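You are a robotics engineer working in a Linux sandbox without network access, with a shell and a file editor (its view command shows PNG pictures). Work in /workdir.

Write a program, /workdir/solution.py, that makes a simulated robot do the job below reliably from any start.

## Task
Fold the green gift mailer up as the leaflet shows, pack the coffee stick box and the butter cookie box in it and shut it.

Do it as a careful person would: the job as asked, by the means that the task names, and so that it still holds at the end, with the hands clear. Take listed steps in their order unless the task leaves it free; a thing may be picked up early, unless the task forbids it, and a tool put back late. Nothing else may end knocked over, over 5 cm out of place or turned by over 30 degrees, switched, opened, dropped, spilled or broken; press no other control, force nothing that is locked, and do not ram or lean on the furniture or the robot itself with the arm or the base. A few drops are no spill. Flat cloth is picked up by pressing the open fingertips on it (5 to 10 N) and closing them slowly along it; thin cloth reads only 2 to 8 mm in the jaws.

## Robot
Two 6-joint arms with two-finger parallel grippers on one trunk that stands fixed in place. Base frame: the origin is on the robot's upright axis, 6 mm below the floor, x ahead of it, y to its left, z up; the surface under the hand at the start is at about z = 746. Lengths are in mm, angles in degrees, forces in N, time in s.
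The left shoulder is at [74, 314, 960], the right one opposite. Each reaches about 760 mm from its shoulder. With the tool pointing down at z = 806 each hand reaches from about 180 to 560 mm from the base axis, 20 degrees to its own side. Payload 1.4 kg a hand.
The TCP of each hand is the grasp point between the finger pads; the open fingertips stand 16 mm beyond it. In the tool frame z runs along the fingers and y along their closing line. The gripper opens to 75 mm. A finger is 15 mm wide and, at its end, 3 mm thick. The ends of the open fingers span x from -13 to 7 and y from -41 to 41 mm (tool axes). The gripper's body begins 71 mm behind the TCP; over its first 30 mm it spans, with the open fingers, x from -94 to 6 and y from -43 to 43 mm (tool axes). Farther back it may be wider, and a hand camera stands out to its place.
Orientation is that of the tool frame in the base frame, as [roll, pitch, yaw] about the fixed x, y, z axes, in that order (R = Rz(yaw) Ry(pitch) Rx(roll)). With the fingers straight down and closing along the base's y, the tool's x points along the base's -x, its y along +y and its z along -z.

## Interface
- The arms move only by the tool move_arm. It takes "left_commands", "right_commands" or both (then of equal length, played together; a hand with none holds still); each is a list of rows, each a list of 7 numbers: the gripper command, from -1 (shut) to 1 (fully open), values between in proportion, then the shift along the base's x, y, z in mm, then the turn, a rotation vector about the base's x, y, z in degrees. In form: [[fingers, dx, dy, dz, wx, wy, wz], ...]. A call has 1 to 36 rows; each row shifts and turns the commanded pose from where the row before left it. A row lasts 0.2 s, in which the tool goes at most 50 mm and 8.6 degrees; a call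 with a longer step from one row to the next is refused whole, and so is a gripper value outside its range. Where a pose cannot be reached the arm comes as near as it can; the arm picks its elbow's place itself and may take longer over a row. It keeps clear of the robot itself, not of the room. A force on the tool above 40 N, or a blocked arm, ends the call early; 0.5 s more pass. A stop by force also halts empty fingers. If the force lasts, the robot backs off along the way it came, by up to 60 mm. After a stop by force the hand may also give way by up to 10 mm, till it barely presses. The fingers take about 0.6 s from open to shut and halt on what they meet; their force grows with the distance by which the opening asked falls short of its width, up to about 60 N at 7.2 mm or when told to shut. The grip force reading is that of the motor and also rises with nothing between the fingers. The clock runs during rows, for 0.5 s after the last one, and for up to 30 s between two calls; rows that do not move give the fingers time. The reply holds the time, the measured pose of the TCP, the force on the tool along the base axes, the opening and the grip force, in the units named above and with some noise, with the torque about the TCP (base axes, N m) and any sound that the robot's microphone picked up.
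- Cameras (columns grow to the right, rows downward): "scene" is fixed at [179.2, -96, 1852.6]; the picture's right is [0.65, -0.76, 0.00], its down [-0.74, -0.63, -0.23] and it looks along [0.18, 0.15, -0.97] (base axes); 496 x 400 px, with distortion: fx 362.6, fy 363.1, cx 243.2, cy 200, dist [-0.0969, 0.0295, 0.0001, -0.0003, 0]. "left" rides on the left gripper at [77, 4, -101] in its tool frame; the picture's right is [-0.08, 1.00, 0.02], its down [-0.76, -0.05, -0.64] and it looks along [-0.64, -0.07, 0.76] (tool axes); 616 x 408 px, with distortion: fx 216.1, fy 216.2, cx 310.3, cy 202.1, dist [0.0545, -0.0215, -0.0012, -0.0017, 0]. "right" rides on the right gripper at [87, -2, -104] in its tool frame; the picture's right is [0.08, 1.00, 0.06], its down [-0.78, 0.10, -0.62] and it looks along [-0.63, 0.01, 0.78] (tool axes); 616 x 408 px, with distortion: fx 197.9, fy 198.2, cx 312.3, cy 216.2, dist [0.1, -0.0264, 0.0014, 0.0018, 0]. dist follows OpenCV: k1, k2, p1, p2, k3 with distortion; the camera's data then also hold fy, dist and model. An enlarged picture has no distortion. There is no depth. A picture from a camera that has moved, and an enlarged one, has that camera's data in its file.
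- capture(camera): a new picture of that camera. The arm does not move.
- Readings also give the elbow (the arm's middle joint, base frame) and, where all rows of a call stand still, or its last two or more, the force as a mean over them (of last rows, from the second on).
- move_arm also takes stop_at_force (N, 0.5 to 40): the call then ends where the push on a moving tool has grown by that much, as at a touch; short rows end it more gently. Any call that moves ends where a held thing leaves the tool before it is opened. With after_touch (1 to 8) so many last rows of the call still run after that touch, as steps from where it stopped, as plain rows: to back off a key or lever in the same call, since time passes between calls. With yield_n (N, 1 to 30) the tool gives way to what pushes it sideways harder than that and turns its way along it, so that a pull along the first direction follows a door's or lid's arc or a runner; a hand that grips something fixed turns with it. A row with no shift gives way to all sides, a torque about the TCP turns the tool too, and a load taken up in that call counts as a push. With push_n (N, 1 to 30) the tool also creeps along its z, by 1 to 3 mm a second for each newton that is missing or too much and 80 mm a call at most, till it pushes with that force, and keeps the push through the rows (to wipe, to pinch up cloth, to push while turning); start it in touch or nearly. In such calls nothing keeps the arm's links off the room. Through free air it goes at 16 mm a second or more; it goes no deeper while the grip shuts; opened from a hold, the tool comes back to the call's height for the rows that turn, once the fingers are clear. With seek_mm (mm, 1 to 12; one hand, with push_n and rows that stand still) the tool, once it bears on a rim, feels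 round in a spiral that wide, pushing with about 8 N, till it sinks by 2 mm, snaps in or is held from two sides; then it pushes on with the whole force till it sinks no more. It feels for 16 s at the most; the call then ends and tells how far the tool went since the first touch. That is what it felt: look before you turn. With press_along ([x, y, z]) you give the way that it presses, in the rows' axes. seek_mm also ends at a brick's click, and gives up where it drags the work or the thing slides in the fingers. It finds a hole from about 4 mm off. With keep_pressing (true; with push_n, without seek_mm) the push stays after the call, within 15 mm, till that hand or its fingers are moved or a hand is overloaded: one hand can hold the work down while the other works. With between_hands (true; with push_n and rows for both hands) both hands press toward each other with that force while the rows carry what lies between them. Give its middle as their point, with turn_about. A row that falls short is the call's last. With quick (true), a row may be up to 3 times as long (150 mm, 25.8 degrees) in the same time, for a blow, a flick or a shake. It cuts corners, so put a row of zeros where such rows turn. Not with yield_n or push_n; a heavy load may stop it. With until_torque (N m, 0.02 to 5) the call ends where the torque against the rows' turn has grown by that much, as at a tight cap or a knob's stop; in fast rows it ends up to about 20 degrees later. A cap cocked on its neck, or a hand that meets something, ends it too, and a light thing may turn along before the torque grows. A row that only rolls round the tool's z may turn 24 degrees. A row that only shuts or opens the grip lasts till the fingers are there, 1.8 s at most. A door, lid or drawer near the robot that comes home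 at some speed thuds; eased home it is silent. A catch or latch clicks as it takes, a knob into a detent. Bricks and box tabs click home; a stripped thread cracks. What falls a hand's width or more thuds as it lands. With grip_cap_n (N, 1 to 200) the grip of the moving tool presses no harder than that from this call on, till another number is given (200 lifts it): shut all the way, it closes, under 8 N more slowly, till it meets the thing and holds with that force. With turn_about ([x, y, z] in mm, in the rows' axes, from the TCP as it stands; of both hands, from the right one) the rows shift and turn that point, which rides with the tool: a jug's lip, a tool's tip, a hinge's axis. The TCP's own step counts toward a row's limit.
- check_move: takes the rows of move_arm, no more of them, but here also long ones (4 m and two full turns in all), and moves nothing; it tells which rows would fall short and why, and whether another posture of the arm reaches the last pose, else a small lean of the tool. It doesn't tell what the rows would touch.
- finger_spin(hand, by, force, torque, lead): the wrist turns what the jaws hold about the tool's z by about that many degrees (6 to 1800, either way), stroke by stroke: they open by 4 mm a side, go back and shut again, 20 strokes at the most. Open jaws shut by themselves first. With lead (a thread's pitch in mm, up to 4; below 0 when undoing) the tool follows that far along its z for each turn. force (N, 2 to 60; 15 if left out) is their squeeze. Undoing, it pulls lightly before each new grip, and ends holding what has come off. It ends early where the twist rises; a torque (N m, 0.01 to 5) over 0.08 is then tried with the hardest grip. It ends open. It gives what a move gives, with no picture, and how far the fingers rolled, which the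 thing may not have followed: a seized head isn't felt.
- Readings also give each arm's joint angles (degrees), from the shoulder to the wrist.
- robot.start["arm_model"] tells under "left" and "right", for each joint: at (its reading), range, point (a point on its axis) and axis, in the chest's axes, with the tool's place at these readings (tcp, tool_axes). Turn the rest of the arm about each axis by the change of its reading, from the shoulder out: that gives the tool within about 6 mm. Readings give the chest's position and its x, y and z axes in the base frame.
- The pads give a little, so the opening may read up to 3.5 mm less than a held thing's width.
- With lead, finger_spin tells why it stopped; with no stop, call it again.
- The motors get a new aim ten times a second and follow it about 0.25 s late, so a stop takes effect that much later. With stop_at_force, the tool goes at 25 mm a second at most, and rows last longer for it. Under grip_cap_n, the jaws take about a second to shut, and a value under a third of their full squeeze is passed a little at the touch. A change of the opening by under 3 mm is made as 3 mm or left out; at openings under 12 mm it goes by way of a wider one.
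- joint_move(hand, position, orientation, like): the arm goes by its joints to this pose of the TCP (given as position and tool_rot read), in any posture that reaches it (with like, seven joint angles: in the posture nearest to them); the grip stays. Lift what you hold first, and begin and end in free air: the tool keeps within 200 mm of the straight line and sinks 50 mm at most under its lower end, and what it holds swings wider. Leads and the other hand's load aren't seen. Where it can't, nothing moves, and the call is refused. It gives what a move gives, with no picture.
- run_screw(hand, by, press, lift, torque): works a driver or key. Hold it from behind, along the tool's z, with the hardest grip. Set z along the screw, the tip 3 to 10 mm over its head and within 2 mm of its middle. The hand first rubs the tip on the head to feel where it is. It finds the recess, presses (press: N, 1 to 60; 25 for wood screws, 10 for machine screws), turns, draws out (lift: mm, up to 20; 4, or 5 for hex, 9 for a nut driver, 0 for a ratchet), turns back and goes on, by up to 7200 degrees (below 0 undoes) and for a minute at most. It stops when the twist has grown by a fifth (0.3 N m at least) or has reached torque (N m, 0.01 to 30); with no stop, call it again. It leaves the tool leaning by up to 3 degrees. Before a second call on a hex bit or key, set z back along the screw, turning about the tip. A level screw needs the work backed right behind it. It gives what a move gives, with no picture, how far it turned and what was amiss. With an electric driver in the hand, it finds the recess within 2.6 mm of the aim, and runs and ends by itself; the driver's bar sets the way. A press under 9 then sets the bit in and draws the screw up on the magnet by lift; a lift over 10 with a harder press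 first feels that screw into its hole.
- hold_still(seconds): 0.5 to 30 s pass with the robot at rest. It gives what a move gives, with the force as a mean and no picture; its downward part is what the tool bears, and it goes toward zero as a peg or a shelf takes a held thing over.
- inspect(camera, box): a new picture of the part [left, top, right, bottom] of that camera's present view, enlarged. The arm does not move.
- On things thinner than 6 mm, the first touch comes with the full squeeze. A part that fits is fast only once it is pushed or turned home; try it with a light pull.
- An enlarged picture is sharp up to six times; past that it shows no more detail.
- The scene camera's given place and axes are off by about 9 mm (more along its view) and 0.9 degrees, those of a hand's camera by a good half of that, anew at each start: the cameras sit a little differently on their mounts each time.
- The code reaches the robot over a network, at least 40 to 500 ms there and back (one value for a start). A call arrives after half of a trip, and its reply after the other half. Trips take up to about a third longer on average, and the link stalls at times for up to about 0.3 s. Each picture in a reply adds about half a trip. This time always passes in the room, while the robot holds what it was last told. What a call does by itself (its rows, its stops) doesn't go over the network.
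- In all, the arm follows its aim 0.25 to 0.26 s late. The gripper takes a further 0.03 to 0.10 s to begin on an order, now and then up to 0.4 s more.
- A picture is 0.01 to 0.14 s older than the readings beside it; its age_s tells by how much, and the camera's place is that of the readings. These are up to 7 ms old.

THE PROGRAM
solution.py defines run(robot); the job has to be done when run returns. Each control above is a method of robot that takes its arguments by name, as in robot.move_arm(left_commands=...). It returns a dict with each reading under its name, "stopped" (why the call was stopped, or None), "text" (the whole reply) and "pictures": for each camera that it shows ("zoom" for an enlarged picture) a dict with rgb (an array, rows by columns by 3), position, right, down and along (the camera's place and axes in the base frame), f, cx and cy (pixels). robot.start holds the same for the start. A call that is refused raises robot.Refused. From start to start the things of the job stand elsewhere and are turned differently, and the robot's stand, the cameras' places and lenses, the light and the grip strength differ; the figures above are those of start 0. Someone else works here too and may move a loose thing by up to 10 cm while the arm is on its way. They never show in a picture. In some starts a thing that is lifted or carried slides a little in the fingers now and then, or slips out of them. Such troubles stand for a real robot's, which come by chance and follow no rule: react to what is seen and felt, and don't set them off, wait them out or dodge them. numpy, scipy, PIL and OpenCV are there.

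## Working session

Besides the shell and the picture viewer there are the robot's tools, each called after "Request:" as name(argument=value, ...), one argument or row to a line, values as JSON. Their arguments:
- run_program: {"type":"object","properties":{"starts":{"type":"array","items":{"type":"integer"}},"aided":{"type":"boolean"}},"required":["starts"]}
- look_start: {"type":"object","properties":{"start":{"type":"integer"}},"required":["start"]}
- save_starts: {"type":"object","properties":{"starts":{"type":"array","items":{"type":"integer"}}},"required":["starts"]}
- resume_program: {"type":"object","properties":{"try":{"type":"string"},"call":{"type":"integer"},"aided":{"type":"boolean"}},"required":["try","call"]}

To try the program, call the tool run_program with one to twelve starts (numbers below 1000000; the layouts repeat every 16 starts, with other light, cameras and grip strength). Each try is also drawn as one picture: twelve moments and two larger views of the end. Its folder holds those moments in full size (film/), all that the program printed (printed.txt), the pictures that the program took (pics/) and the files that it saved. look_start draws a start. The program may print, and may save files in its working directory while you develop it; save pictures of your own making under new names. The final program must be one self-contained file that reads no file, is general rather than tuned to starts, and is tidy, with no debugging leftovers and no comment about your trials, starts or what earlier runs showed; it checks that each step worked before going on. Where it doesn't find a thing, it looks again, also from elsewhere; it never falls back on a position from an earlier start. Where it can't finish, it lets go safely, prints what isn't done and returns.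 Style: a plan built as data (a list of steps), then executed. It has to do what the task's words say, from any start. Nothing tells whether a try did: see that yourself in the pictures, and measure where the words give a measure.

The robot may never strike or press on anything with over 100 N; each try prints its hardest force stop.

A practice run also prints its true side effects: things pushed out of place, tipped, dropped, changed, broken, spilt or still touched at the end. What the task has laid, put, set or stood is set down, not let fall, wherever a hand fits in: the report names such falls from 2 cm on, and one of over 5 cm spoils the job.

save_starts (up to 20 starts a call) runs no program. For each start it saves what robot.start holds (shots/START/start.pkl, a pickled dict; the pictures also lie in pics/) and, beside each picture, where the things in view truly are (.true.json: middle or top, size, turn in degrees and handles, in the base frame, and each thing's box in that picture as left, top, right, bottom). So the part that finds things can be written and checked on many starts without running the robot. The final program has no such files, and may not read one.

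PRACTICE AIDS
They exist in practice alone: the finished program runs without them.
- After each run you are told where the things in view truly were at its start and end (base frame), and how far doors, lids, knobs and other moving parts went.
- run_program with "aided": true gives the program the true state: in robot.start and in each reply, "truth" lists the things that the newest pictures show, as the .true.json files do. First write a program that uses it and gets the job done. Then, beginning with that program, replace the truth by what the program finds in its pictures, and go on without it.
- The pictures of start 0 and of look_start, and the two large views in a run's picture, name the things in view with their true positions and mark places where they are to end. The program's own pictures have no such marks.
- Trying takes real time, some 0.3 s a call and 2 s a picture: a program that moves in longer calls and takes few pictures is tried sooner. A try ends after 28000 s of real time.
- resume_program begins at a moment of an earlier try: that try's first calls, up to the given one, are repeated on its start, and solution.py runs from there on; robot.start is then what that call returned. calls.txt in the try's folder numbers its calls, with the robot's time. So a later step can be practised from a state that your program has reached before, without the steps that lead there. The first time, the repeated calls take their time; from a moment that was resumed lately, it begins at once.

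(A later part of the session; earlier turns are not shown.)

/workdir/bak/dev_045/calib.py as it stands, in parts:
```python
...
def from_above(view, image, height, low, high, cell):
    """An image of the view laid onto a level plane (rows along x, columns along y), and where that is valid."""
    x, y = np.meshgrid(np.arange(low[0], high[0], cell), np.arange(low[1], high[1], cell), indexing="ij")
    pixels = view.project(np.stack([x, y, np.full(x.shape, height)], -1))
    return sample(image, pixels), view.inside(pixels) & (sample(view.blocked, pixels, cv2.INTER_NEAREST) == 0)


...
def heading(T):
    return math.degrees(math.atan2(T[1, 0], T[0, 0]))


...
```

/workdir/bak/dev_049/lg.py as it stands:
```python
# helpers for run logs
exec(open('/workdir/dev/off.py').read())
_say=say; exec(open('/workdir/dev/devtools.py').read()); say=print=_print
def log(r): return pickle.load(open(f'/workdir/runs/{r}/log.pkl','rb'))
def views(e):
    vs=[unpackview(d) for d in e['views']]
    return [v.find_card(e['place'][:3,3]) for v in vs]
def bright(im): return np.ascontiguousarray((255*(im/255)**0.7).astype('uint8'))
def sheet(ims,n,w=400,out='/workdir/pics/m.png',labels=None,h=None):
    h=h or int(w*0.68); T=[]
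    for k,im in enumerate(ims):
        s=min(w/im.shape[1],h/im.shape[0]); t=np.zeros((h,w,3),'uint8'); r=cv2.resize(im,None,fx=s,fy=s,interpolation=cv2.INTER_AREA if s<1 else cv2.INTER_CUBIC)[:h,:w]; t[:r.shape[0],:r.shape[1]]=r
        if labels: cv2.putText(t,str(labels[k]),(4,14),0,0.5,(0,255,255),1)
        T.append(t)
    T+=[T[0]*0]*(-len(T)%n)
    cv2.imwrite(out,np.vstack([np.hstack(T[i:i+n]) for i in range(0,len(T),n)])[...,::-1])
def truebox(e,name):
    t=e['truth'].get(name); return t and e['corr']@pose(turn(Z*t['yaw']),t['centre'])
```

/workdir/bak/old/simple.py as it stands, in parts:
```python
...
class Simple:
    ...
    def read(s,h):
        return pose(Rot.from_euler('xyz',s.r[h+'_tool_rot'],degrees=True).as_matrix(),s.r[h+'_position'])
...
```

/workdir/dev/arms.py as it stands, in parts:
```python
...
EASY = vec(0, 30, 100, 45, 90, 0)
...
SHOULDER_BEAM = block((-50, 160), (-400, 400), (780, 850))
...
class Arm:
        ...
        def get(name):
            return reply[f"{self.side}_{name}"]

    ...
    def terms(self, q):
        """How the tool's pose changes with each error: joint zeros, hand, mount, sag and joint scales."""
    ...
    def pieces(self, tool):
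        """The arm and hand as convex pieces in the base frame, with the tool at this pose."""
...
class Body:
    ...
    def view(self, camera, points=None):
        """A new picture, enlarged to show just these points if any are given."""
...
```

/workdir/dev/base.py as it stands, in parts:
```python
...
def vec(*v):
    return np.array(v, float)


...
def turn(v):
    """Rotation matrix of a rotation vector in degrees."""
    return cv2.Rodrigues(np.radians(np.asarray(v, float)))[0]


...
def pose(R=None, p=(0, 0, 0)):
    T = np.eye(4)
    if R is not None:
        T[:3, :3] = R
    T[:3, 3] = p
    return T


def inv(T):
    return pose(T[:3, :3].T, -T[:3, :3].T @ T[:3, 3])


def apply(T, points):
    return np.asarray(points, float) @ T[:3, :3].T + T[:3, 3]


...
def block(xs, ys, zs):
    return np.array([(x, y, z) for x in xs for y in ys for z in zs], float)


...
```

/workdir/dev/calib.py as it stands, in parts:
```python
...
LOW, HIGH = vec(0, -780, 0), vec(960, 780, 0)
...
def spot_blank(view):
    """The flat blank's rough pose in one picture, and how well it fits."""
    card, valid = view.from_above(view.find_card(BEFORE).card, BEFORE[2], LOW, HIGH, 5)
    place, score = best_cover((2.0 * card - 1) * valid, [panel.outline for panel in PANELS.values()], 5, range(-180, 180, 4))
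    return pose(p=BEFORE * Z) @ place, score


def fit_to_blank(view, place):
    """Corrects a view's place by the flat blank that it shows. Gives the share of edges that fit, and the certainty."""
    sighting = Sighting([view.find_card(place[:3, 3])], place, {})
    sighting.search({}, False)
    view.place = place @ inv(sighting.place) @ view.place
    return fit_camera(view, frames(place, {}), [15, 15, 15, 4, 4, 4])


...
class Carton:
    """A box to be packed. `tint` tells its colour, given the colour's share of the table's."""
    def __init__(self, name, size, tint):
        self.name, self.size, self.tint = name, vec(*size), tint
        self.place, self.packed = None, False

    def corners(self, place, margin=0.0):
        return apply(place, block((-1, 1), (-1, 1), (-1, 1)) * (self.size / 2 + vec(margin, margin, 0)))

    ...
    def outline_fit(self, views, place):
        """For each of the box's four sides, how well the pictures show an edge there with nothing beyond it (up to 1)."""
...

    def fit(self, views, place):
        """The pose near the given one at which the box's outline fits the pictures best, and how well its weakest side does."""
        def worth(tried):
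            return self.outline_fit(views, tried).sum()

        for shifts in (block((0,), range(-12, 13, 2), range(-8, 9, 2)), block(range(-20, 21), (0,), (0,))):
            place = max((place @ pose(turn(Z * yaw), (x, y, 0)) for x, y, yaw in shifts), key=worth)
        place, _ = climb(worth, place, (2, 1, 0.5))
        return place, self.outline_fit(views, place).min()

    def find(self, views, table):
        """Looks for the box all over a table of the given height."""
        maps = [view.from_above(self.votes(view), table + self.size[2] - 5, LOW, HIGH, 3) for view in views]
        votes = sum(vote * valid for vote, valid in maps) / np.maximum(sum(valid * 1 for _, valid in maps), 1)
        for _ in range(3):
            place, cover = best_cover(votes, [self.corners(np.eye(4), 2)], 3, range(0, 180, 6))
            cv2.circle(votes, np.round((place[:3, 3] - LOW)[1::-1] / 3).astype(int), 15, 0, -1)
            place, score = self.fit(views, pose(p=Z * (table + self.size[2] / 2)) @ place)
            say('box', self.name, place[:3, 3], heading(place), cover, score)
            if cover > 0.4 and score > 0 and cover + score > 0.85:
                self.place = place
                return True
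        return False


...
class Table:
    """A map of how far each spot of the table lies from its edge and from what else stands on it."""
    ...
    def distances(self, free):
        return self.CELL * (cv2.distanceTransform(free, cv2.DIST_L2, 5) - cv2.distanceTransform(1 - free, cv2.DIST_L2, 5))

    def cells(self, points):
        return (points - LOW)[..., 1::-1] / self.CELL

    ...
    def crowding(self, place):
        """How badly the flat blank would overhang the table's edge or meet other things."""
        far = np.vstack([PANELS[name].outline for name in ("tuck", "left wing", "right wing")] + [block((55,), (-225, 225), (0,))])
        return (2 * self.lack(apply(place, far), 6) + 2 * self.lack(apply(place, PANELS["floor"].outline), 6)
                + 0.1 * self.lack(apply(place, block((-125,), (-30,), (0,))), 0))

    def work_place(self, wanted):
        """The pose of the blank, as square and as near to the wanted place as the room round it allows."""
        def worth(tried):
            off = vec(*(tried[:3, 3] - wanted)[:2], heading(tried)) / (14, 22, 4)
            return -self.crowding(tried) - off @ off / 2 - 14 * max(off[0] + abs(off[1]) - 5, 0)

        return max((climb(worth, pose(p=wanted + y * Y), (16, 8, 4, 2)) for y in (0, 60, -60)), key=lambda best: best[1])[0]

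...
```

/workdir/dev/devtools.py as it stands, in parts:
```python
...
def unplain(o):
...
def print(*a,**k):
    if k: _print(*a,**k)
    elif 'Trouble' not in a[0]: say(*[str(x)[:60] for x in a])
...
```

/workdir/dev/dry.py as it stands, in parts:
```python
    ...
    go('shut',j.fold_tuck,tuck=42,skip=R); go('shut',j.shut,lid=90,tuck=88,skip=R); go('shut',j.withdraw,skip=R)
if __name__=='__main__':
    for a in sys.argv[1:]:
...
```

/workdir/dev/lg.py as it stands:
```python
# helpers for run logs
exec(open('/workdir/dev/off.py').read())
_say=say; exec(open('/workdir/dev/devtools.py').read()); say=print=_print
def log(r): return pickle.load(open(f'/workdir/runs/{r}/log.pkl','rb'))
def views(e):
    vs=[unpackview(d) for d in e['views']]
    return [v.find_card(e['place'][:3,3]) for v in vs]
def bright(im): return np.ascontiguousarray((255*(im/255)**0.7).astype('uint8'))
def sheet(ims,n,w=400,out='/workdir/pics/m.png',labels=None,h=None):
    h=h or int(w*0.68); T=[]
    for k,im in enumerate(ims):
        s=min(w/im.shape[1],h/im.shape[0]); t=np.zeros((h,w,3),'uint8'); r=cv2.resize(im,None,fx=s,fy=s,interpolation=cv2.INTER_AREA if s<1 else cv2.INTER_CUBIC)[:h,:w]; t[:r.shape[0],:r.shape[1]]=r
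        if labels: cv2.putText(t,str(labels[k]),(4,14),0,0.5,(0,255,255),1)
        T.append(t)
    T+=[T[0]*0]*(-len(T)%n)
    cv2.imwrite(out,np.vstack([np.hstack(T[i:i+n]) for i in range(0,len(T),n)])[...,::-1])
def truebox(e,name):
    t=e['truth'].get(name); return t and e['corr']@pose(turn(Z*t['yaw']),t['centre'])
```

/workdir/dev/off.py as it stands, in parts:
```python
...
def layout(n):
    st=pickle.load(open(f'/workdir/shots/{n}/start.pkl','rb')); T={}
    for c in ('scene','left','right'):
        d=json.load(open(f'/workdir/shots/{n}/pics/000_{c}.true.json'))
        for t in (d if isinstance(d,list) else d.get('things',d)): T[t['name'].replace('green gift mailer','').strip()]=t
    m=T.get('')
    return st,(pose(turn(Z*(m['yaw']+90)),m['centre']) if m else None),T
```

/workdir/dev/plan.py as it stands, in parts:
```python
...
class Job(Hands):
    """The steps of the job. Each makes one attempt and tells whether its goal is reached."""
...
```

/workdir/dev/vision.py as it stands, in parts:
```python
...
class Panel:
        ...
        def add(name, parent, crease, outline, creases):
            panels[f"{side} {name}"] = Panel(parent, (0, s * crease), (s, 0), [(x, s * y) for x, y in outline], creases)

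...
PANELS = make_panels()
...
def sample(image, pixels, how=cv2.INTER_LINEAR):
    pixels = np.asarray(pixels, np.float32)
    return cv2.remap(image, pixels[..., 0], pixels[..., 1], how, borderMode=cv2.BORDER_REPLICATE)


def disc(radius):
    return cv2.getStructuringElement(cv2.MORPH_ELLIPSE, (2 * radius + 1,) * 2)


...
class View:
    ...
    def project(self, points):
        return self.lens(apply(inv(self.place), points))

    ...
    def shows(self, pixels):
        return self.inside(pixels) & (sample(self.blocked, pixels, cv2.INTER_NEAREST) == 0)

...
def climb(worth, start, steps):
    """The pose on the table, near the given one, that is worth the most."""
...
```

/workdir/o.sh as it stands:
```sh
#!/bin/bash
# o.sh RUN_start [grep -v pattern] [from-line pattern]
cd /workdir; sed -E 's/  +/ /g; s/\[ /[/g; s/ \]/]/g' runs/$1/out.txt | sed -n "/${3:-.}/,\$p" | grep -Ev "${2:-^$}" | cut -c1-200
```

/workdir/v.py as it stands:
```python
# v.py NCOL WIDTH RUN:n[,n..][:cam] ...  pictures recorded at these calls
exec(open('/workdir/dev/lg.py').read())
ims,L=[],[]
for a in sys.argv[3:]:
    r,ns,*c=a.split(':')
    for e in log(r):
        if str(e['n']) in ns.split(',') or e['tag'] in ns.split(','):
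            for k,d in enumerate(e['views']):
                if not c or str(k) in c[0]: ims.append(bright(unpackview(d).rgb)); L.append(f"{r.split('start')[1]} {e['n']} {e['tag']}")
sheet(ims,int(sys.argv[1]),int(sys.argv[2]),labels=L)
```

View /workdir/pics/m.png

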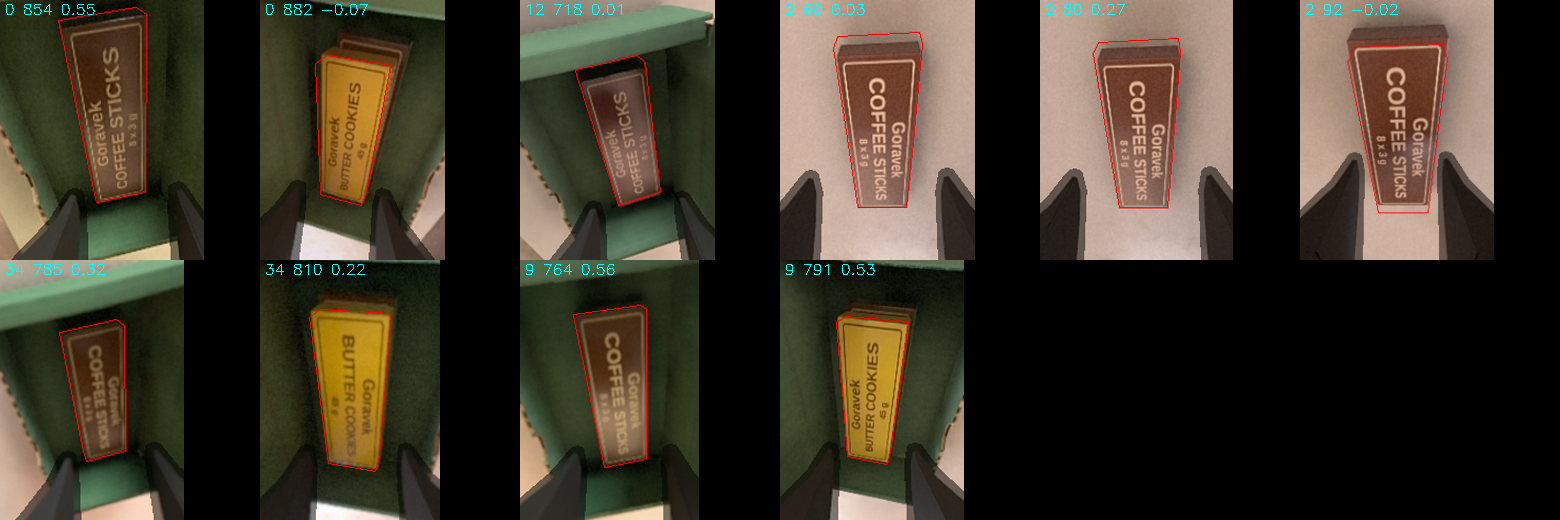

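```bash
cd /workdir && cat dev/off.py; python3 - <<'E'
import json,glob,collections
S=collections.defaultdict(set)
for f in glob.glob('/workdir/shots/*/pics/*scene*.true.json'):
    d=json.load(open(f)); d=d if isinstance(d,list) else d.get('things',d)
    for t in d:
        if 'size' in t and ('box' in t['name'] or t['name'] in('green gift mailer','green gift mailer lid')): S[t['name']].add(tuple(t['size']))
print(S)
E
python3 - <<'E'
import re
p='/workdir/dev/calib.py'; s=open(p).read()
a=s.index('    def fit(self, views, place):'); b=s.index('    def find(self, views, table):')
s=s[:a]+'''    def fit(self, views, place, heights=(0,)):
        """The pose near the given one at which the box's outline fits the pictures best, and how well its weakest side does."""
        def worth(tried):
            return self.outline_fit(views, tried).sum()

        found, sight = [], place[:3, 3] - views[0].place[:3, 3]
        for height in heights:
            tried = pose(p=sight * height / sight[2]) @ place
            for shifts in (block((0,), range(-12, 13, 2), range(-8, 9, 2)), block(range(-20, 21), (0,), (0,))):
                tried = max((tried @ pose(turn(Z * yaw), (x, y, 0)) for x, y, yaw in shifts), key=worth)
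            found.append(climb(worth, tried, (2, 1, 0.5)))
        place, _ = max(found, key=lambda best: best[1])
        return place, self.outline_fit(views, place).min()

    def top(self, view, place, margin=-2):
        """The fine detail that a picture shows on the box's top and in a margin round it, with a pixel for each mm."""
        x, y = np.meshgrid(*(np.arange(-half, half + 0.1) for half in self.size[:2] / 2 + margin), indexing="ij")
        pixels = view.project(apply(place, np.stack([x, y, np.full(x.shape, self.size[2] / 2)], -1)))
        light = np.log(sample(view.smooth, pixels).mean(2) + 12)
        detail = cv2.GaussianBlur(light, (0, 0), 1) - cv2.GaussianBlur(light, (0, 0), 4)
        return np.clip(detail, -0.15, 0.15) * view.shows(pixels)

    def match(self, view, place):
        """The pose near the given one at which a picture shows the box's print, and how well it does (up to 1)."""
        best = (place, 0)
        for _, height, yaw in block((0,), (-5, 0, 5), range(-30, 31, 2)):
            tried = place @ pose(turn(Z * yaw), Z * height)
            likeness = cv2.matchTemplate(self.top(view, tried, 28), self.print, cv2.TM_CCORR_NORMED)
            _, score, _, (y, x) = cv2.minMaxLoc(likeness)
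            if score > best[1]:
                best = (tried @ pose(p=(x - 30, y - 30, 0)), score)
        return best

'''+s[b:]
s=s.replace("self.place, self.packed = None, False","self.place, self.print, self.packed = None, None, False")
open(p,'w').write(s)
E
cat > /tmp/b2.py <<'E'
exec(open('/workdir/dev/lg.py').read())
import glob
CS=[Carton('coffee stick box',(125,46,19),brown),Carton('butter cookie box',(115,44,19),yellow)]
def err(P,Q): return np.r_[apply(inv(P),Q[:3,3]),(heading(Q)-heading(P)+90)%180-90].round(0)
np.set_printoptions(precision=2)
for r in sorted(sum([glob.glob(f'/workdir/runs/{a}') for a in sys.argv[1:] if a!='s'],[])):
    r=r.split('/')[-1]
    for e in log(r):
        if e['tag']=='carton':
            c=[c for c in CS if c.name==e['more'][0]][0]; vs=views(e); P=truebox(e,c.name); G=e['more'][1]
            if np.linalg.norm(G[:2,3]-e['place'][:2,3])<50:
                t=time.time(); R=[c.match(vs[0],G@pose(turn(Z*a))) for a in (0,180)]
                print(r[9:],e['n'],c.name[:3],'TRAY',*[(err(P,Q),round(s,2)) for Q,s in R],round(time.time()-t,2))
            else:
                t=time.time(); Q,sc=c.fit(vs,G,(-9,-6,-3,0,3,6,9)); c.print=c.top(vs[0],Q)
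                print(r[9:],e['n'],c.name[:3],err(P,Q),round(sc,2),round(time.time()-t,2),'false',np.array([c.fit(vs,G@pose(p=d),(-6,0,6))[1] for d in ((45,0,0),(-45,0,0),(0,28,0))]))
E
python3 /tmp/b2.py '049*'
```

```text
import sys,json,pickle
exec(''.join(open(f'/workdir/dev/{m}.py').read() for m in open('/workdir/dev/ORDER').read().split()))
np.set_printoptions(precision=1,suppress=True,linewidth=200)
say=print
def layout(n):
    st=pickle.load(open(f'/workdir/shots/{n}/start.pkl','rb')); T={}
    for c in ('scene','left','right'):
        d=json.load(open(f'/workdir/shots/{n}/pics/000_{c}.true.json'))
        for t in (d if isinstance(d,list) else d.get('things',d)): T[t['name'].replace('green gift mailer','').strip()]=t
    m=T.get('')
    return st,(pose(turn(Z*(m['yaw']+90)),m['centre']) if m else None),T
defaultdict(<class 'set'>, {'green gift mailer': {(176.0, 108.0, 3.0)}, 'coffee stick box': {(125.0, 46.0, 19.0)}, 'butter cookie box': {(115.0, 44.0, 19.0)}})
0 84 but [ 0. -1.  0.  0.] 0.47 0.29 false [ 0.03  0.02 -0.01]
0 100 but [-3. -1.  0.  1.] 0.51 0.28 false [ 0.    0.04 -0.01]
0 837 cof [-2.  1.  0.  0.] 0.77 0.26 false [0.   0.02 0.04]
0 854 cof TRAY (array([-1., -1.,  0.,  1.]), 0.78) (array([-0., -1.,  0.,  1.]), 0.4) 0.67
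0 865 but [-1. -0.  0.  0.] 0.49 0.27 false [ 0.05  0.01 -0.01]
0 882 but TRAY (array([  9., -28.,  -5.,   0.]), 0.37) (array([-4.,  2., -5.,  0.]), 0.55) 0.61
12 60 but [-0.  1.  3.  1.] 0.44 0.27 false [-0.06  0.02  0.13]
12 71 but [10.  1. -3.  1.] 0.5 0.28 false [0.03 0.04 0.03]
12 704 cof [-4. -2.  0. -1.] 0.7 0.29 false [ 0.01 -0.05  0.07]
12 718 cof TRAY (array([-3., -1., -5., -1.]), 0.69) (array([ -7., -18.,   5.,   1.]), 0.37) 0.66
2 60 cof [-4.  0. -3.  0.] 0.7 0.29 false [ 0.06  0.   -0.04]
2 80 cof [-5. -0. -3. -0.] 0.7 0.26 false [-0.21  0.   -0.02]
2 92 cof [-4. -3. -3.  1.] 0.61 0.28 false [-0.1  -0.03  0.  ]
3 62 cof [ 1. -2.  0.  0.] 0.53 0.26 false [0.01 0.   0.02]
3 73 cof [-1. -1. -3. -0.] 0.57 0.27 false [-0.07  0.    0.01]
3 77 but [ 0. -2.  0. -0.] 0.61 0.28 false [-0.03 -0.06  0.07]
3 91 but [-2. -2.  0. -0.] 0.61 0.28 false [0.06 0.   0.05]
34 61 cof [-1. -2.  0. -0.] 0.74 0.3 false [ 0.08 -0.02  0.12]
34 75 cof [ 1. -3.  0. -0.] 0.58 0.26 false [-0.01  0.08  0.03]
34 79 but [0. 3. 0. 1.] 0.5 0.27 false [ 0.03 -0.02  0.04]
34 92 but [ 6.  4. -6. -0.] 0.54 0.29 false [-0.03  0.    0.03]
34 768 cof [-0. -0.  0.  0.] 0.6 0.27 false [-0.02 -0.02  0.09]
34 785 cof TRAY (array([ 1., -1.,  0.,  1.]), 0.51) (array([ 1., -0.,  0.,  1.]), 0.83) 0.65
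34 796 but [ 0.  0.  0. -0.] 0.54 0.26 false [ 0.04 -0.02  0.02]
34 810 but TRAY (array([ 3., -1., -5.,  0.]), 0.48) (array([ 0., 26.,  5.,  0.]), 0.36) 0.57
9 63 cof [ 9. -0.  0.  0.] 0.56 0.25 false [ 0. -0. -0.]
9 75 cof [-1. -2.  0.  1.] 0.63 0.25 false [ 0.   -0.07 -0.03]
9 748 cof [-0. -2.  0.  0.] 0.64 0.25 false [ 0.07 -0.04  0.1 ]
9 764 cof TRAY (array([ 2.,  0.,  0., -1.]), 0.74) (array([ 1.,  1.,  0., -1.]), 0.43) 0.65
9 775 but [-2. -0.  0. -1.] 0.43 0.28 false [-0.05 -0.04  0.08]
9 791 but TRAY (array([ -0., -27.,  -5.,  -0.]), 0.36) (array([-2.,  3., -5., -0.]), 0.5) 0.62
```

```bash
cd /workdir && cat > /tmp/b3.py <<'E'
exec(open('/workdir/dev/lg.py').read())
import glob
CS=[Carton('coffee stick box',(125,46,19),brown),Carton('butter cookie box',(115,44,19),yellow)]
def err(P,Q): return np.r_[apply(inv(P),Q[:3,3]),(heading(Q)-heading(P)+90)%180-90].round(0)
np.set_printoptions(precision=2)
D=[]
for r in sorted(glob.glob(f'/workdir/runs/049*')):
    r=r.split('/')[-1]
    for e in log(r):
        if e['tag']=='carton':
            c=[c for c in CS if c.name==e['more'][0]][0]; vs=views(e); P=truebox(e,c.name); G=e['more'][1]
            if np.linalg.norm(G[:2,3]-e['place'][:2,3])<50: D.append((c,last,vs[0],G,P))
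            else: last=(vs[0],c.fit(vs,G,(-6,-3,0,3,6))[0])
def mk(s1,s2,clip,ch):
    def top(self, view, place, margin=-2):
        x, y = np.meshgrid(*(np.arange(-half, half + 0.1) for half in self.size[:2] / 2 + margin), indexing="ij")
        pixels = view.project(apply(place, np.stack([x, y, np.full(x.shape, self.size[2] / 2)], -1)))
        light = np.log(sample(view.smooth, pixels)[...,:ch].mean(2) + 12)
        detail = cv2.GaussianBlur(light, (0, 0), s1) - cv2.GaussianBlur(light, (0, 0), s2)
        detail/= np.sqrt(cv2.GaussianBlur(detail**2,(0,0),3))+clip
        return detail * view.shows(pixels)
    Carton.top=top
for a in ((1,4,0.01,2),(1,2.5,0.01,2),(1,2,0.005,2)):
    mk(*a); print(a)
    ims=[]
    for c,(v0,Q0),v,G,P in D:
        c.print=c.top(v0,Q0); R=sorted([c.match(v,G@pose(turn(Z*a))) for a in (0,180)],key=lambda b:-b[1])
        f=c.match(v,G@pose(p=(0,55,0)))[1]
        print('  ',c.name[:3],err(P,R[0][0]),round(R[0][1],2),round(R[1][1],2),round(f,2),end=';')
        ims+=[c.print,c.top(v,R[0][0])]
    print()
sheet([np.repeat((128+60*i).clip(0,255).astype('uint8')[...,None],3,2) for i in ims],14,100,h=270)
E
python3 /tmp/b3.py
```

```text
(1, 4, 0.01, 2)
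   cof [-1. -0.  0.  1.] 0.8 0.44 0.35;   but [-4.  2. -5.  0.] 0.58 0.37 0.38;   cof [-1. -1.  0.  1.] 0.74 0.4 0.34;   cof [ 1. -0.  0.  1.] 0.87 0.51 0.39;   but [ 3. -1. -5.  0.] 0.56 0.35 0.39;   cof [ 2.  0.  0. -1.] 0.75 0.43 0.31;   but [-3.  3. -5. -0.] 0.58 0.33 0.34;
(1, 2.5, 0.01, 2)
   cof [-1. -1.  0.  1.] 0.81 0.4 0.31;   but [-4.  2. -5.  0.] 0.68 0.36 0.33;   cof [-1. -1.  0.  1.] 0.79 0.37 0.32;   cof [ 1. -0.  0.  1.] 0.88 0.47 0.32;   but [ 3. -1. -5.  0.] 0.66 0.32 0.33;   cof [ 2.  0.  0. -1.] 0.79 0.38 0.3;   but [-3.  3. -5. -0.] 0.67 0.32 0.29;
(1, 2, 0.005, 2)
   cof [-1. -1.  0.  1.] 0.79 0.36 0.27;   but [-4.  2. -5.  0.] 0.71 0.36 0.29;   cof [-1. -1.  0.  1.] 0.77 0.34 0.3;   cof [ 1. -0.  0.  1.] 0.86 0.43 0.29;   but [1. 0. 0. 0.] 0.71 0.32 0.29;   cof [ 2.  0.  0. -1.] 0.78 0.35 0.28;   but [-0.  2.  0. -0.] 0.73 0.33 0.26;
```

View /workdir/pics/m.png

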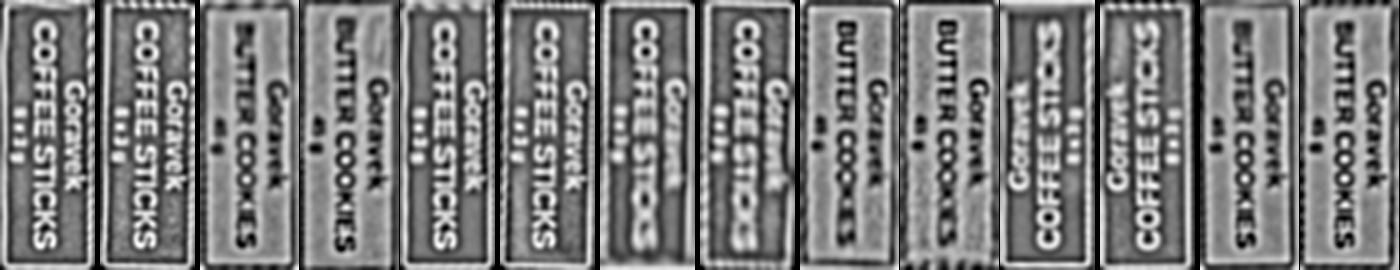

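```bash
cd /workdir && cat > /tmp/mv.py <<'E'
exec(open('/workdir/dev/lg.py').read())
import glob
for r in sorted(sum([glob.glob(f'/workdir/runs/{a}') for a in sys.argv[1:]],[])):
    r=r.split('/')[-1]; n=int(r.split('start')[1]); _,P,T=layout(n%16); out=[]
    for name in ('coffee stick box','butter cookie box',''):
        last=T.get(name,{}).get('centre'); o=[name[:3] or 'mailer',last and [round(v) for v in last[:2]]]
        for e in log(r):
            t=e['truth'].get(name)
            if t and (last is None or np.linalg.norm(np.subtract(t['centre'],last))>(15 if not name else 6)): o.append(f"{e['n']}{e['tag'][:3]}:{[round(v) for v in t['centre'][:2]]}")
            if t: last=t['centre']
        out.append(' '.join(map(str,o)))
    print(n,' | '.join(out))
E
python3 /tmp/mv.py '049*'; ./o.sh 049_start4 'cal |fol' | head -40; ./o.sh 049_start11 'cal |fol' | tail -12
```

```text
0 cof [521, 375] 854car:[416, -9] | but [474, -286] 100car:[403, -327] 882car:[419, -7] | mailer [480, 100] 288cau:[420, 5]
11 cof [461, 444] | but [624, -179] | mailer [467, 121]
12 cof [382, 553] 718car:[389, 13] | but [454, -106] 71car:[415, -330] | mailer [348, 222] 253cau:[392, 9]
2 cof [399, 351] 92car:[420, 352] | but [390, -252] | mailer [324, 22]
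3 cof [462, 466] 73car:[365, 475] | but [526, -121] 91car:[401, -356] | mailer [380, 197] 260cau:[414, 22]
34 cof [399, 351] 75car:[396, 333] 785car:[359, 3] | but [390, -252] 92car:[392, -356] 810car:[358, 2] | mailer [324, 22] 264cau:[363, 5]
4 cof [492, 309] | but [367, -337] | mailer [328, 38] 225cau:[336, 9]
9 cof [444, 147] 75car:[396, 349] 764car:[389, -7] | but [293, -418] 791car:[390, -7] | mailer [396, -95] 252cau:[398, -1]
[1] STEP 0 find the blank try 1 time 1.2 real 1
[4] blank scene 0.9 [313.9 17.7 744.] -0.37
[5] STEP 1 get to know the left arm try 1 time 7.0 real 6
[22] eyes [-1.4 -4.1 -1.4] [-1.4 -4.1 -1.4]
[22] misfits [1.8 2.5 0.8 1. 0.8]
[25] blank scene 0.9 [313.8 17.9 744.] -0.38
[26] STEP 2 get to know the right arm try 1 time 42.7 real 39
[41] misfits [1.6 1.8 0.8 2.4 2.]
[44] blank scene 0.89 [314.1 17.6 744.] -0.38
[45] STEP 3 survey the table try 1 time 80.3 real 71
[55] box coffee stick box [109. -421. 752.] 90.2 0.52 0.0
[55] box coffee stick box [479.4 285.7 752.] 89.6 0.49 0.46
[55] box butter cookie box [350.2 -357.7 752.] 20.2 0.81 0.48
[55] goal [332. 0.] -2.4 drift [-15.6 -16.8] crowding 0.77
[56] STEP 4 get the coffee box out of the way try 1 time 94.0 real 84
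[57] STEP 5 get the cookie box out of the way try 1 time 95.3 real 85
[58] STEP 6 slide the blank before the robot try 1 time 96.7 real 86
[61] blank scene 0.89 [313.7 17.6 744.] -0.38
[61] off [2.6 -34.6 -2.]
[81] blank scene 0.9 [324.6 -10.3 744.] -1.86
[81] off [-8.1 -6.6 -0.5]
[82] STEP 6 slide the blank before the robot try 2 time 131.0 real 134
[85] blank scene 0.91 [324.5 -10.4 744.] -1.86
[85] off [-8.1 -6.6 -0.5]
[97] blank scene 0.9 [320.9 -14.3 744.] -2.28
[97] off [-4.5 -2.6 -0.1]
[98] STEP 7 calibrate the left arm try 1 time 154.5 real 159
[132] eyes [-0. -0. 0.] [0. 0. -0.] [0.2 0.1 -0.2]
[132] misfits [2.2 2.6 4. 2.5 1.8 3.3 2.3 1.9 3.5 2.8 3.1]
[140] TOUCH left 0.81 arm [0.8 -2. -0.2] cam [1. -0.2 -0.3]
[149] TOUCH left 0.88 arm [1.4 0.2 -0.4] cam [1.1 -0.6 -0.3]
[154] blank scene 0.91 [320.9 -14.5 744.] -2.27
[155] STEP 8 calibrate the right arm try 1 time 239.3 real 231
[192] eyes [2.5 6.3 6.3] [2.5 6.5 6.3] [4.6 6.6 4.]
[192] misfits [2.3 1.3 2.5 2.4 3. 2.8 3.2 2. 1.7 2.2 1.3]
[200] TOUCH right 0.85 arm [0.4 1.2 -0.5] cam [0.5 1.1 -0.3]
[209] TOUCH right 0.87 arm [-0.4 -0.2 -0.6] cam [-1. 0.4 -0.5]
[214] blank scene 0.9 [320.9 -14.4 744.] -2.28
[215] STEP 9 lift the edge of the left back ear try 1 time 328.3 real 310
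[223] caught 13.4 [-2.6 5.6 -2.2] [-2.3 70.4 -4.5]
[54] box coffee stick box [461.3 429.2 752.] 5.2 0.57 0.66
[54] box butter cookie box [620.9 -193.6 752.] 102.4 0.67 0.46
[54] goal [436. 10.] -0.0 drift [2.2 -11.1] crowding 5.6
[55] STEP 4 get the coffee box out of the way try 1 time 73.4 real 70
[56] STEP 5 get the cookie box out of the way try 1 time 74.4 real 71
[56] TROUBLE the butter cookie box is out of reach
[59] PEEK trouble moved [0. -0.2 0. -0.] tilt 0 
[61] STEP 5 get the cookie box out of the way try 2 time 78.4 real 75
[61] TROUBLE the butter cookie box is out of reach
[64] PEEK trouble moved [0. 0. 0. -0.] tilt 0 
[64] STOPPED
[64] END real 77
```

```bash
cd /workdir && cat > /tmp/t1.py <<'E'
exec(open('/workdir/dev/lg.py').read())
import glob
def ck(r,step):
    for f in sorted(glob.glob(f'/workdir/runs/{r}/ck_*.pkl'),key=lambda f:int(f.split('_')[-1][:-4])):
        d=pickle.loads(zlib.decompress(open(f,'rb').read()))
        if step in d['step']: return unplain(d['job'])
if __name__=='__main__':
  ims=[];L=[]
  for r in sorted(sum([glob.glob(f'/workdir/runs/{a}') for a in sys.argv[1:]],[])):
    r=r.split('/')[-1]; j=ck(r,'get the coffee')
    if not j: continue
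    t=j.table; im=np.repeat((t.room>0).astype('uint8')[...,None]*150+60,3,2)
    drift = np.mean([arm.terms(EASY)[:2] @ arm.errors for arm in j.body.arms.values()], 0)
    g=t.work_place(vec(*(drift + (392, 0)), 744))
    for P,col in ((j.place,(0,160,0)),(g,(255,0,0))):
        for p in PANELS.values(): cv2.polylines(im,[t.cells(apply(P,p.outline)).astype(np.int32)],True,col,1)
    for c in j.cartons.values(): cv2.polylines(im,[cv2.convexHull(t.cells(c.corners(c.place)).astype(np.int32))],True,(0,0,255),1)
    ims.append(np.ascontiguousarray(im[::-1,::-1][:290,40:-40])); L.append(f"{r[9:]} {(g[:2,3]-drift).round()} {heading(g):.0f} c{t.crowding(g):.0f}")
  sheet(ims,4,380,labels=L,h=250)
E
python3 /tmp/t1.py '049*'; python3 - <<'E'
exec(open('/workdir/dev/off.py').read())
for n in range(16):
    _,P,T=layout(n); print(n,P[:2,3],round(heading(P)),*[(T[k]['centre'][:2],T[k]['yaw']) if k in T else None for k in ('coffee stick box','butter cookie box')])
E
```

```text
0 [480. 100.] 12 ([521.0, 375.0], 156.0) ([474.0, -286.0], 88.0)
1 [332. 165.] -8 ([378.0, 493.0], -121.0) ([423.0, -135.0], 26.0)
2 [324.  22.] -19 ([399.0, 351.0], 67.0) ([390.0, -252.0], 15.0)
3 [380. 197.] 7 ([462.0, 466.0], -170.0) ([526.0, -121.0], 44.0)
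4 [328.  38.] 0 ([492.0, 309.0], 90.0) ([367.0, -337.0], 21.0)
5 [351. 111.] 21 ([424.0, 396.0], 29.0) ([546.0, -198.0], 129.0)
6 [420.  94.] 7 ([431.0, 354.0], 154.0) ([316.0, -341.0], 35.0)
7 [476. 193.] 13 ([549.0, 512.0], 91.0) ([535.0, -144.0], -154.0)
8 [474. 123.] 0 ([491.0, 416.0], -50.0) ([354.0, -275.0], 48.0)
9 [396. -95.] -46 ([444.0, 147.0], -47.0) ([293.0, -418.0], 104.0)
10 [347. -35.] 13 ([418.0, 221.0], 95.0) ([390.0, -391.0], 34.0)
11 [467. 121.] 37 ([461.0, 444.0], 5.0) ([624.0, -179.0], 99.0)
12 [348. 222.] 27 ([382.0, 553.0], 104.0) ([454.0, -106.0], 8.0)
13 [454.  33.] -21 ([515.0, 337.0], -44.0) ([521.0, -323.0], -14.0)
14 [403.  41.] 20 ([471.0, 357.0], -102.0) ([540.0, -222.0], -85.0)
15 [372.  36.] -7 ([484.0, 309.0], -63.0) ([377.0, -385.0], -45.0)
```

View /workdir/pics/m.png

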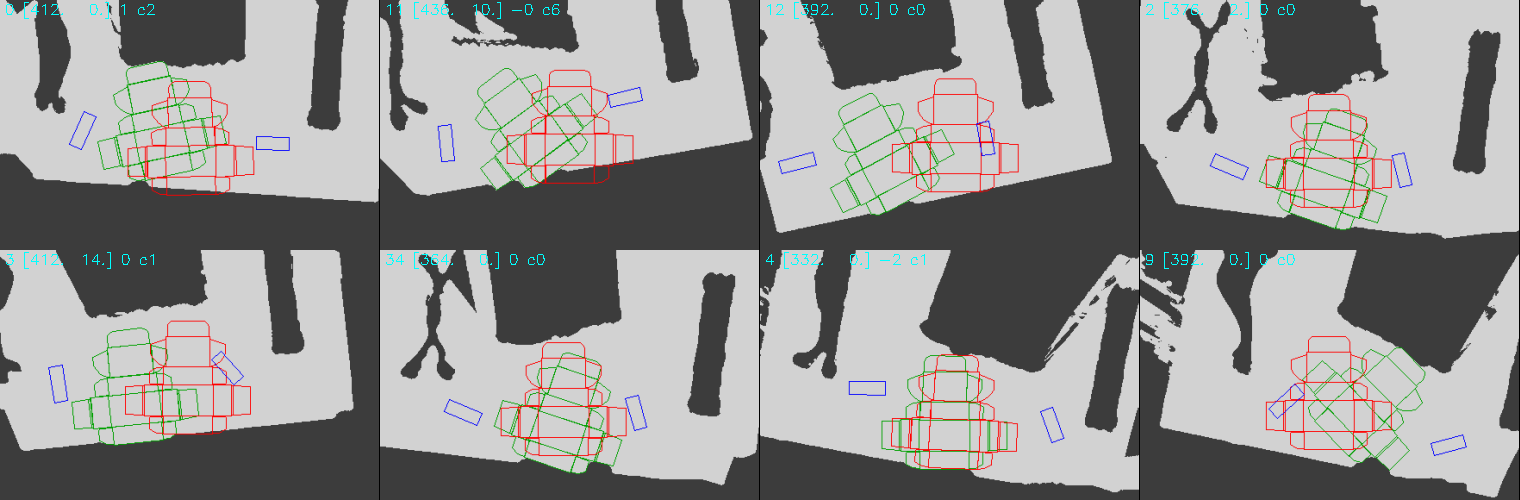

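```bash
cd /workdir && python3 v.py 3 520 049_start4:survey:013; cat dr.sh; sed -n 1,113p dev/dry.py; ./o.sh 049_start4 'cal |fol' | tail -12
```

```text
#!/bin/bash
# dr.sh "stages" poseA poseB ...
cd /workdir; S=$1; shift; i=0
for p in "$@"; do OMP_NUM_THREADS=1 OPENBLAS_NUM_THREADS=1 python3 dev/dry.py $p $S > /tmp/dr$i.txt 2>&1 & i=$((i+1)); done; wait
for k in $(seq 0 $((i-1))); do cat /tmp/dr$k.txt; done
# offline run of manoeuvres with perfect arms; prints the least clearances of each
exec(open('/workdir/dev/off.py').read())
from scipy.spatial import ConvexHull, cKDTree
def surf(P,d=9):
    H=ConvexHull(P,qhull_options='QJ'); out=[]
    for a,b,c in P[H.simplices]:
        n=int(max(np.linalg.norm(a-b),np.linalg.norm(a-c),np.linalg.norm(c-b))/d)+1
        out+=[a+(b-a)*i/n+(c-a)*j/n for i in range(n+1) for j in range(n+1-i)]
    out=np.array(out); _,i=np.unique(np.round(out/4),axis=0,return_index=True); return np.vstack([P,out[i]])
def blk(xs,ys,zs): return np.array([(x,y,z) for x in xs for y in ys for z in zs],float)
_C={}
def cloud(g):
    g=int(round(g/3)*3)
    if g not in _C:
        hp=hand_pieces(g); cyl=np.array([(-44+30*cos(a),30*sin(a),z) for a in range(0,360,30) for z in(-86,-265)])
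        parts=[('rail',hp[0]),('motor',cyl),('cam',blk((72,99),(-14,14),(-120,-90))),('stalk',blk((-15,85),(-6,6),(-124,-112)))]+[('fing',p) for p in hp[2:]]
        S=[surf(p) for _,p in parts]; _C[g]=(np.vstack(S),np.concatenate([[n]*len(s) for (n,_),s in zip(parts,S)]))
    return _C[g]
MIN={}
def tube(a,b,r):
    d=unit(b-a); u=unit(cross(d,(.1,.2,1))); w=cross(d,u); n=int(np.linalg.norm(b-a)/12)+2
    t=np.radians(np.arange(0,360,30))[:,None]
    return (a+(b-a)*np.linspace(0,1,n)[:,None,None]+r*(np.cos(t)*u+np.sin(t)*w)).reshape(-1,3)
def armcloud(a,T,q):
    P,N=cloud(a.opening); _,p,D=a.chain.forward(q); o=sign(a.side)*D[4]; w=p[4]-o*((p[4]-p[3])@o)
    E=np.vstack([tube(w,w+86*o,31),tube(p[3]-D[3]*35,p[3]+D[3]*35,35),tube(p[2],p[3],35)])
    return np.vstack([apply(T,P),E]),np.r_[N,['wrist']*len(E)],np.r_[P[:,2]<-12,[True]*len(E)]
def low(k,v,info=''):
    if k not in MIN or v<MIN[k][0]: MIN[k]=(v,info)
def panel_dist(P,name,T):
    p=apply(inv(T),P); pn=PANELS[name]
    return np.hypot(np.maximum((p@pn.outward.T-pn.limit).max(1),0),np.maximum(np.abs(p[:,2])-1.5,0))
import inspect as _i
def caller():
    F=[sys._getframe(2)]
    while F[-1].f_back and len(F)<7: F.append(F[-1].f_back)
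    return '/'.join([f.f_code.co_name for f in F if f.f_code.co_name not in('go','move','play','travel','g','push','whole','dry','<module>','<lambda>')][:2])
def fake_play(self,paths,most=None,**o):
    who=caller()
    for k in range(max(map(len,paths.values()))):
        for side,path in paths.items():
            a=self.arms[side]; a.station=path[min(k,len(path)-1)]
            a.sent,a.q=a.order_for(a.station,a.q); a.reading=a.chain.forward(a.q)[0]; a.opening=max(a.station.gap,FLOOR)
            miss=np.linalg.norm(twist_between(a.reading,a.aim)); tag=f'{side[0]}:{who}'
            qs=a.chain.solve(a.sent,a.q)[0]; m=np.minimum(np.minimum(a.q,qs)-a.chain.low,a.chain.high-np.maximum(a.q,qs))
            low('joint',m.min()-miss,f'{tag} j{m.argmin()}'); low('elbow',a.q[2],tag)
            W,N,up=armcloud(a,a.reading,a.q); C=armcloud(a,a.sent,qs)[0]; low('far',JOB.place[0,3]+290-(W[:,0]-0.3*(W[:,2]-750)).max(),tag)
            for Q in (W,C): low('base',np.maximum(Q[:,0]-170,Q[:,2]-860).min(),tag)
            b=self.arms[other(side)]; Wb=armcloud(b,b.reading,b.q)[0]; Cb=apply(b.sent@inv(b.reading),Wb)
            if np.linalg.norm(a.reading[:3,3]-b.reading[:3,3])<400:
                low('hands',cKDTree(Wb).query(W,distance_upper_bound=30)[0].min(),tag); low('cmd',cKDTree(Cb).query(C,distance_upper_bound=30)[0].min(),tag)
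            i=W[up,2].argmin(); low('table',W[up,2][i]-JOB.place[2,3],f'{tag} {N[up][i]}')
            F=frames(JOB.place,JOB.angles)
            for n in CREASES:
                if any(JOB.angles.get(x,0)>3 for x in ancestors(n)):
                    moving=any(x in SKIP for x in ancestors(n))
                    if moving and not who.startswith('reach'): continue
                    d=panel_dist(W,n,F[n]); low('own' if moving else 'card',d.min(),f'{tag} {N[d.argmin()]}-{n}')
Body.play=fake_play; Body.wait=lambda s,t:None
def say(*a): pass
peek=keep=record=anchor=judge=judge_box=say
def fake_look(self):
    free=[s for s in SIDES if s not in self.holding and s not in self.pinched]
    if free: self.aside(*free)
    self.angles.update(NEXT); self.unsure={}
Hands.look=fake_look; Job.see_carton=lambda s,side,c,p:p; Job.check_load=lambda s:None
def tolerant(f):
    def g(self,*a,**k):
        try: return f(self,*a,**k)
        except Trouble as e:
            if 'missed' not in str(e): raise
    return g
Hands.pinch=tolerant(Hands.pinch)
_seat=Hands.seat
def seat(self,side):
    global FLOOR
    FLOOR=9; _seat(self,side); FLOOR=0; return True
Hands.seat=seat; FLOOR=0
def start(x,y=0,h=0,z=745):
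    global JOB
    class R: start=layout(0)[0]
    JOB=Job(R); JOB.place=JOB.goal=pose(turn(Z*h),(x,y,z))
    for c,s in zip(JOB.cartons.values(),(1,-1)): c.place=pose(turn(Z*20),(390,y+s*340,z+8))
    return JOB
LIM=dict(far=10,joint=3,elbow=25,base=3,hands=12,cmd=10,table=10,card=3,own=-1)
SKIP=()
def dry(name,f,*a,skip=(),all=False,**nxt):
    global SKIP,NEXT
    NEXT={k.replace('_',' '):v for k,v in nxt.items()}; SKIP=(*skip,*NEXT); MIN.clear()
    try: f(*a)
    except Trouble as e: print('TROUBLE',e)
    out='; '.join(f'{k} {v:.0f} ({i})' for k,(v,i) in MIN.items() if all or v<LIM[k])
    if out: print(f'  {name}:',out)
def whole(p,only):
    j=start(*p); print(p)
    def go(name,*a,after={},**k):
        if not only or name in only: dry(name,*a,**k)
        else:
            j.angles.update({n.replace('_',' '):v for n,v in k.items() if n!='skip'})
        j.angles.update(after)
    for s in SIDES: go('bp',j.pry_back_ear,s,**{s+'_back_ear':15})
    go('front',j.pry_front,front=20); go('front',j.fold_front,front=88,left_front_ear=-34,right_front_ear=-34)
    for s in SIDES:
        for a in (40,89): go('fe',j.fold_front_ear,s,skip=('front',),**{s+'_front_ear':a})
    for s in SIDES: go('be',j.fold_back_ear,s,**{s+'_back_ear':98})
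    for s in SIDES: go('side',j.fold_side,s,skip=[f'{s} outer','left back ear','right back ear'],after={'back':90,'front':90,**{f'{s} {n}':a for n,a in DOUBLE_WALL.items()}})
    for n in j.cartons: go('pack',j.pack,n)
    for s in SIDES: go('wing',j.fold_wing,s,skip=('lid',),**{s+'_wing':91})
    R=('right outer','right front ear','right back ear')
    go('shut',j.fold_tuck,tuck=42,skip=R); go('shut',j.shut,lid=90,tuck=88,skip=R); go('shut',j.withdraw,skip=R)
if __name__=='__main__':
    for a in sys.argv[1:]:
        if a[0].isdigit(): whole(eval(a),[b for b in sys.argv[1:] if not b[0].isdigit()])
[247] tilted -4.5 [-3.9 -14.2 -1.5] [-3.2 -48.1 31.1]
[249] PEEK tilted moved [-0.3 1.3 0. -0.2] tilt 0 Rbe=47
[256] LOOK 0.89 moved [-0.1 3.8 -0.] err [0.4 -0.1 0. -0.] Rbe 22/21
[257] STEP 11 lift the edge of the front wall try 1 time 382.2 real 373
[263] NOTE None {'right hand out of reach, approached as far as the arm can': "row 2 (row 2: the arm would meet the robot's body; short by 7.0 mm and 1.0 degrees)"}
[263] TROUBLE a move ended early: right hand out of reach, approached as far as the arm can
[266] PEEK trouble moved [-0.4 0.2 0. 0.] tilt 0 
[268] NOTE None {'right hand out of reach, approached as far as the arm can': "row 2 (row 2: the arm would meet the robot's body; short by 7.0 mm and 0.0 degrees)"}
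[268] TROUBLE a move ended early: right hand out of reach, approached as far as the arm can
[271] PEEK trouble moved [-0.4 0.2 0. 0.] tilt 0 
[271] STOPPED
[271] END real 387
```

View /workdir/pics/m.png

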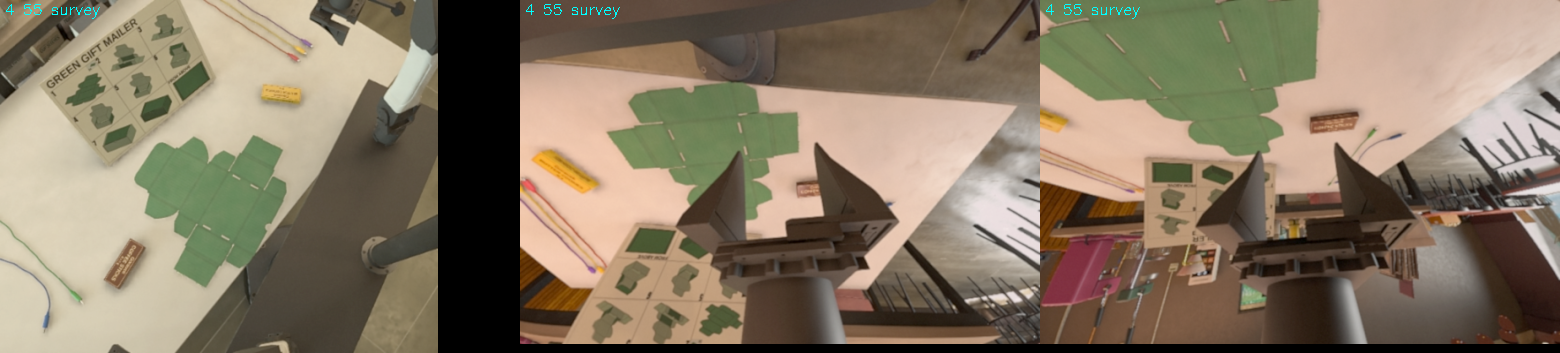

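```bash
cd /workdir && time ./dr.sh "bp front fe be side pack wing shut" 335,0,0 352,90,5
```

```text
(335, 0, 0)
  front: base -13 (r:pry/pry_front)
  front: base -16 (r:reach/fold_over)
  fe: base 2 (l:bend/roll_front_ear)
  fe: base 2 (r:bend/roll_front_ear)
  side: base -10 (l:pinch/seat); card 0 (l:follow/curl fing-left front ear)
  side: base -10 (r:pinch/seat); hands 6 (r:follow/curl); card 0 (l:curl/fold_side rail-lid)
  pack: card 0 (l:set_down/pack fing-front)
(352, 90, 5)
  front: base -1 (r:reach/fold_over)
  fe: base 2 (l:bend/roll_front_ear)
  side: base -5 (l:pinch/seat); card 0 (l:follow/curl fing-left front ear)
  side: card 0 (l:curl/fold_side rail-lid)
  pack: card 0 (l:set_down/pack fing-front)
  wing: joint -4 (r:swing_wing/fold_wing j5)
real	0m21.528s
user	0m41.422s
sys	0m0.157s
```

```bash
cd /workdir && python3 - <<'E'
p='/workdir/dev/calib.py'; s=open(p).read()
s=s.replace("return -self.crowding(tried) - off @ off / 2 - 14 * max(off[0] + abs(off[1]) - 5, 0)","return -self.crowding(tried) - off @ off / 2 - 14 * max(off[0] + abs(off[1]) - 5, -2.3 - off[0], 0)")
open(p,'w').write(s)
E
cat > /tmp/t2.py <<'E'
exec(open('/workdir/dev/lg.py').read())
def say(*a): pass
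ims=[];L=[]
for n in range(16):
    best=None
    for m in (n,n+16,n+32):
        st,_,_=layout(m); _,P0,T=layout(n)
        class R: start=st
        j=Job(R); b=j.body; v=b.cameras['scene']
        for a in b.arms.values(): v.block(a.pieces(a.tool)+[SHOULDER_BEAM],5)
        vis=v.from_above(v.blocked,744,vec(250,-250,0),vec(780,300,0),10)[1].mean()
        if best is None or vis>best[0]: best=(vis,m,v,j)
    _,m,v,j=best
    P,sc=spot_blank(v); sh,_=fit_to_blank(v,P); P0[2,3]=744; v.place=P0@inv(P)@v.place
    for c in j.cartons.values(): t=T[c.name]; c.place=pose(turn(Z*t['yaw']),(*t['centre'][:2],752))
    t=Table([v],P0,j.cartons.values()); valid=v.from_above(v.blocked,744,LOW,HIGH,3)[1]
    hid=cv2.dilate((~valid).astype('uint8'),disc(5)); hid[:int(330/3)]=0; hid[int(640/3):]=0
    t.room=t.distances((t.room>0).astype('uint8')|hid)
    im=np.repeat((t.room>0).astype('uint8')[...,None]*150+60,3,2); im[~valid,2]=120
    g=t.work_place(vec(392,0,744))
    for P,col in ((P0,(0,160,0)),(g,(255,0,0))):
        for p in PANELS.values(): cv2.polylines(im,[t.cells(apply(P,p.outline)).astype(np.int32)],True,col,1)
    for c in j.cartons.values(): cv2.polylines(im,[cv2.convexHull(t.cells(c.corners(c.place)).astype(np.int32))],True,(0,0,255),1)
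    ims.append(np.ascontiguousarray(im[::-1,::-1][:290,40:-40])); L.append(f"{m} {g[:2,3].round()} {heading(g):.0f} c{t.crowding(g):.0f}")
sheet(ims,4,370,labels=L,h=240)
E
python3 /tmp/t2.py
```

```text
(no output)
```

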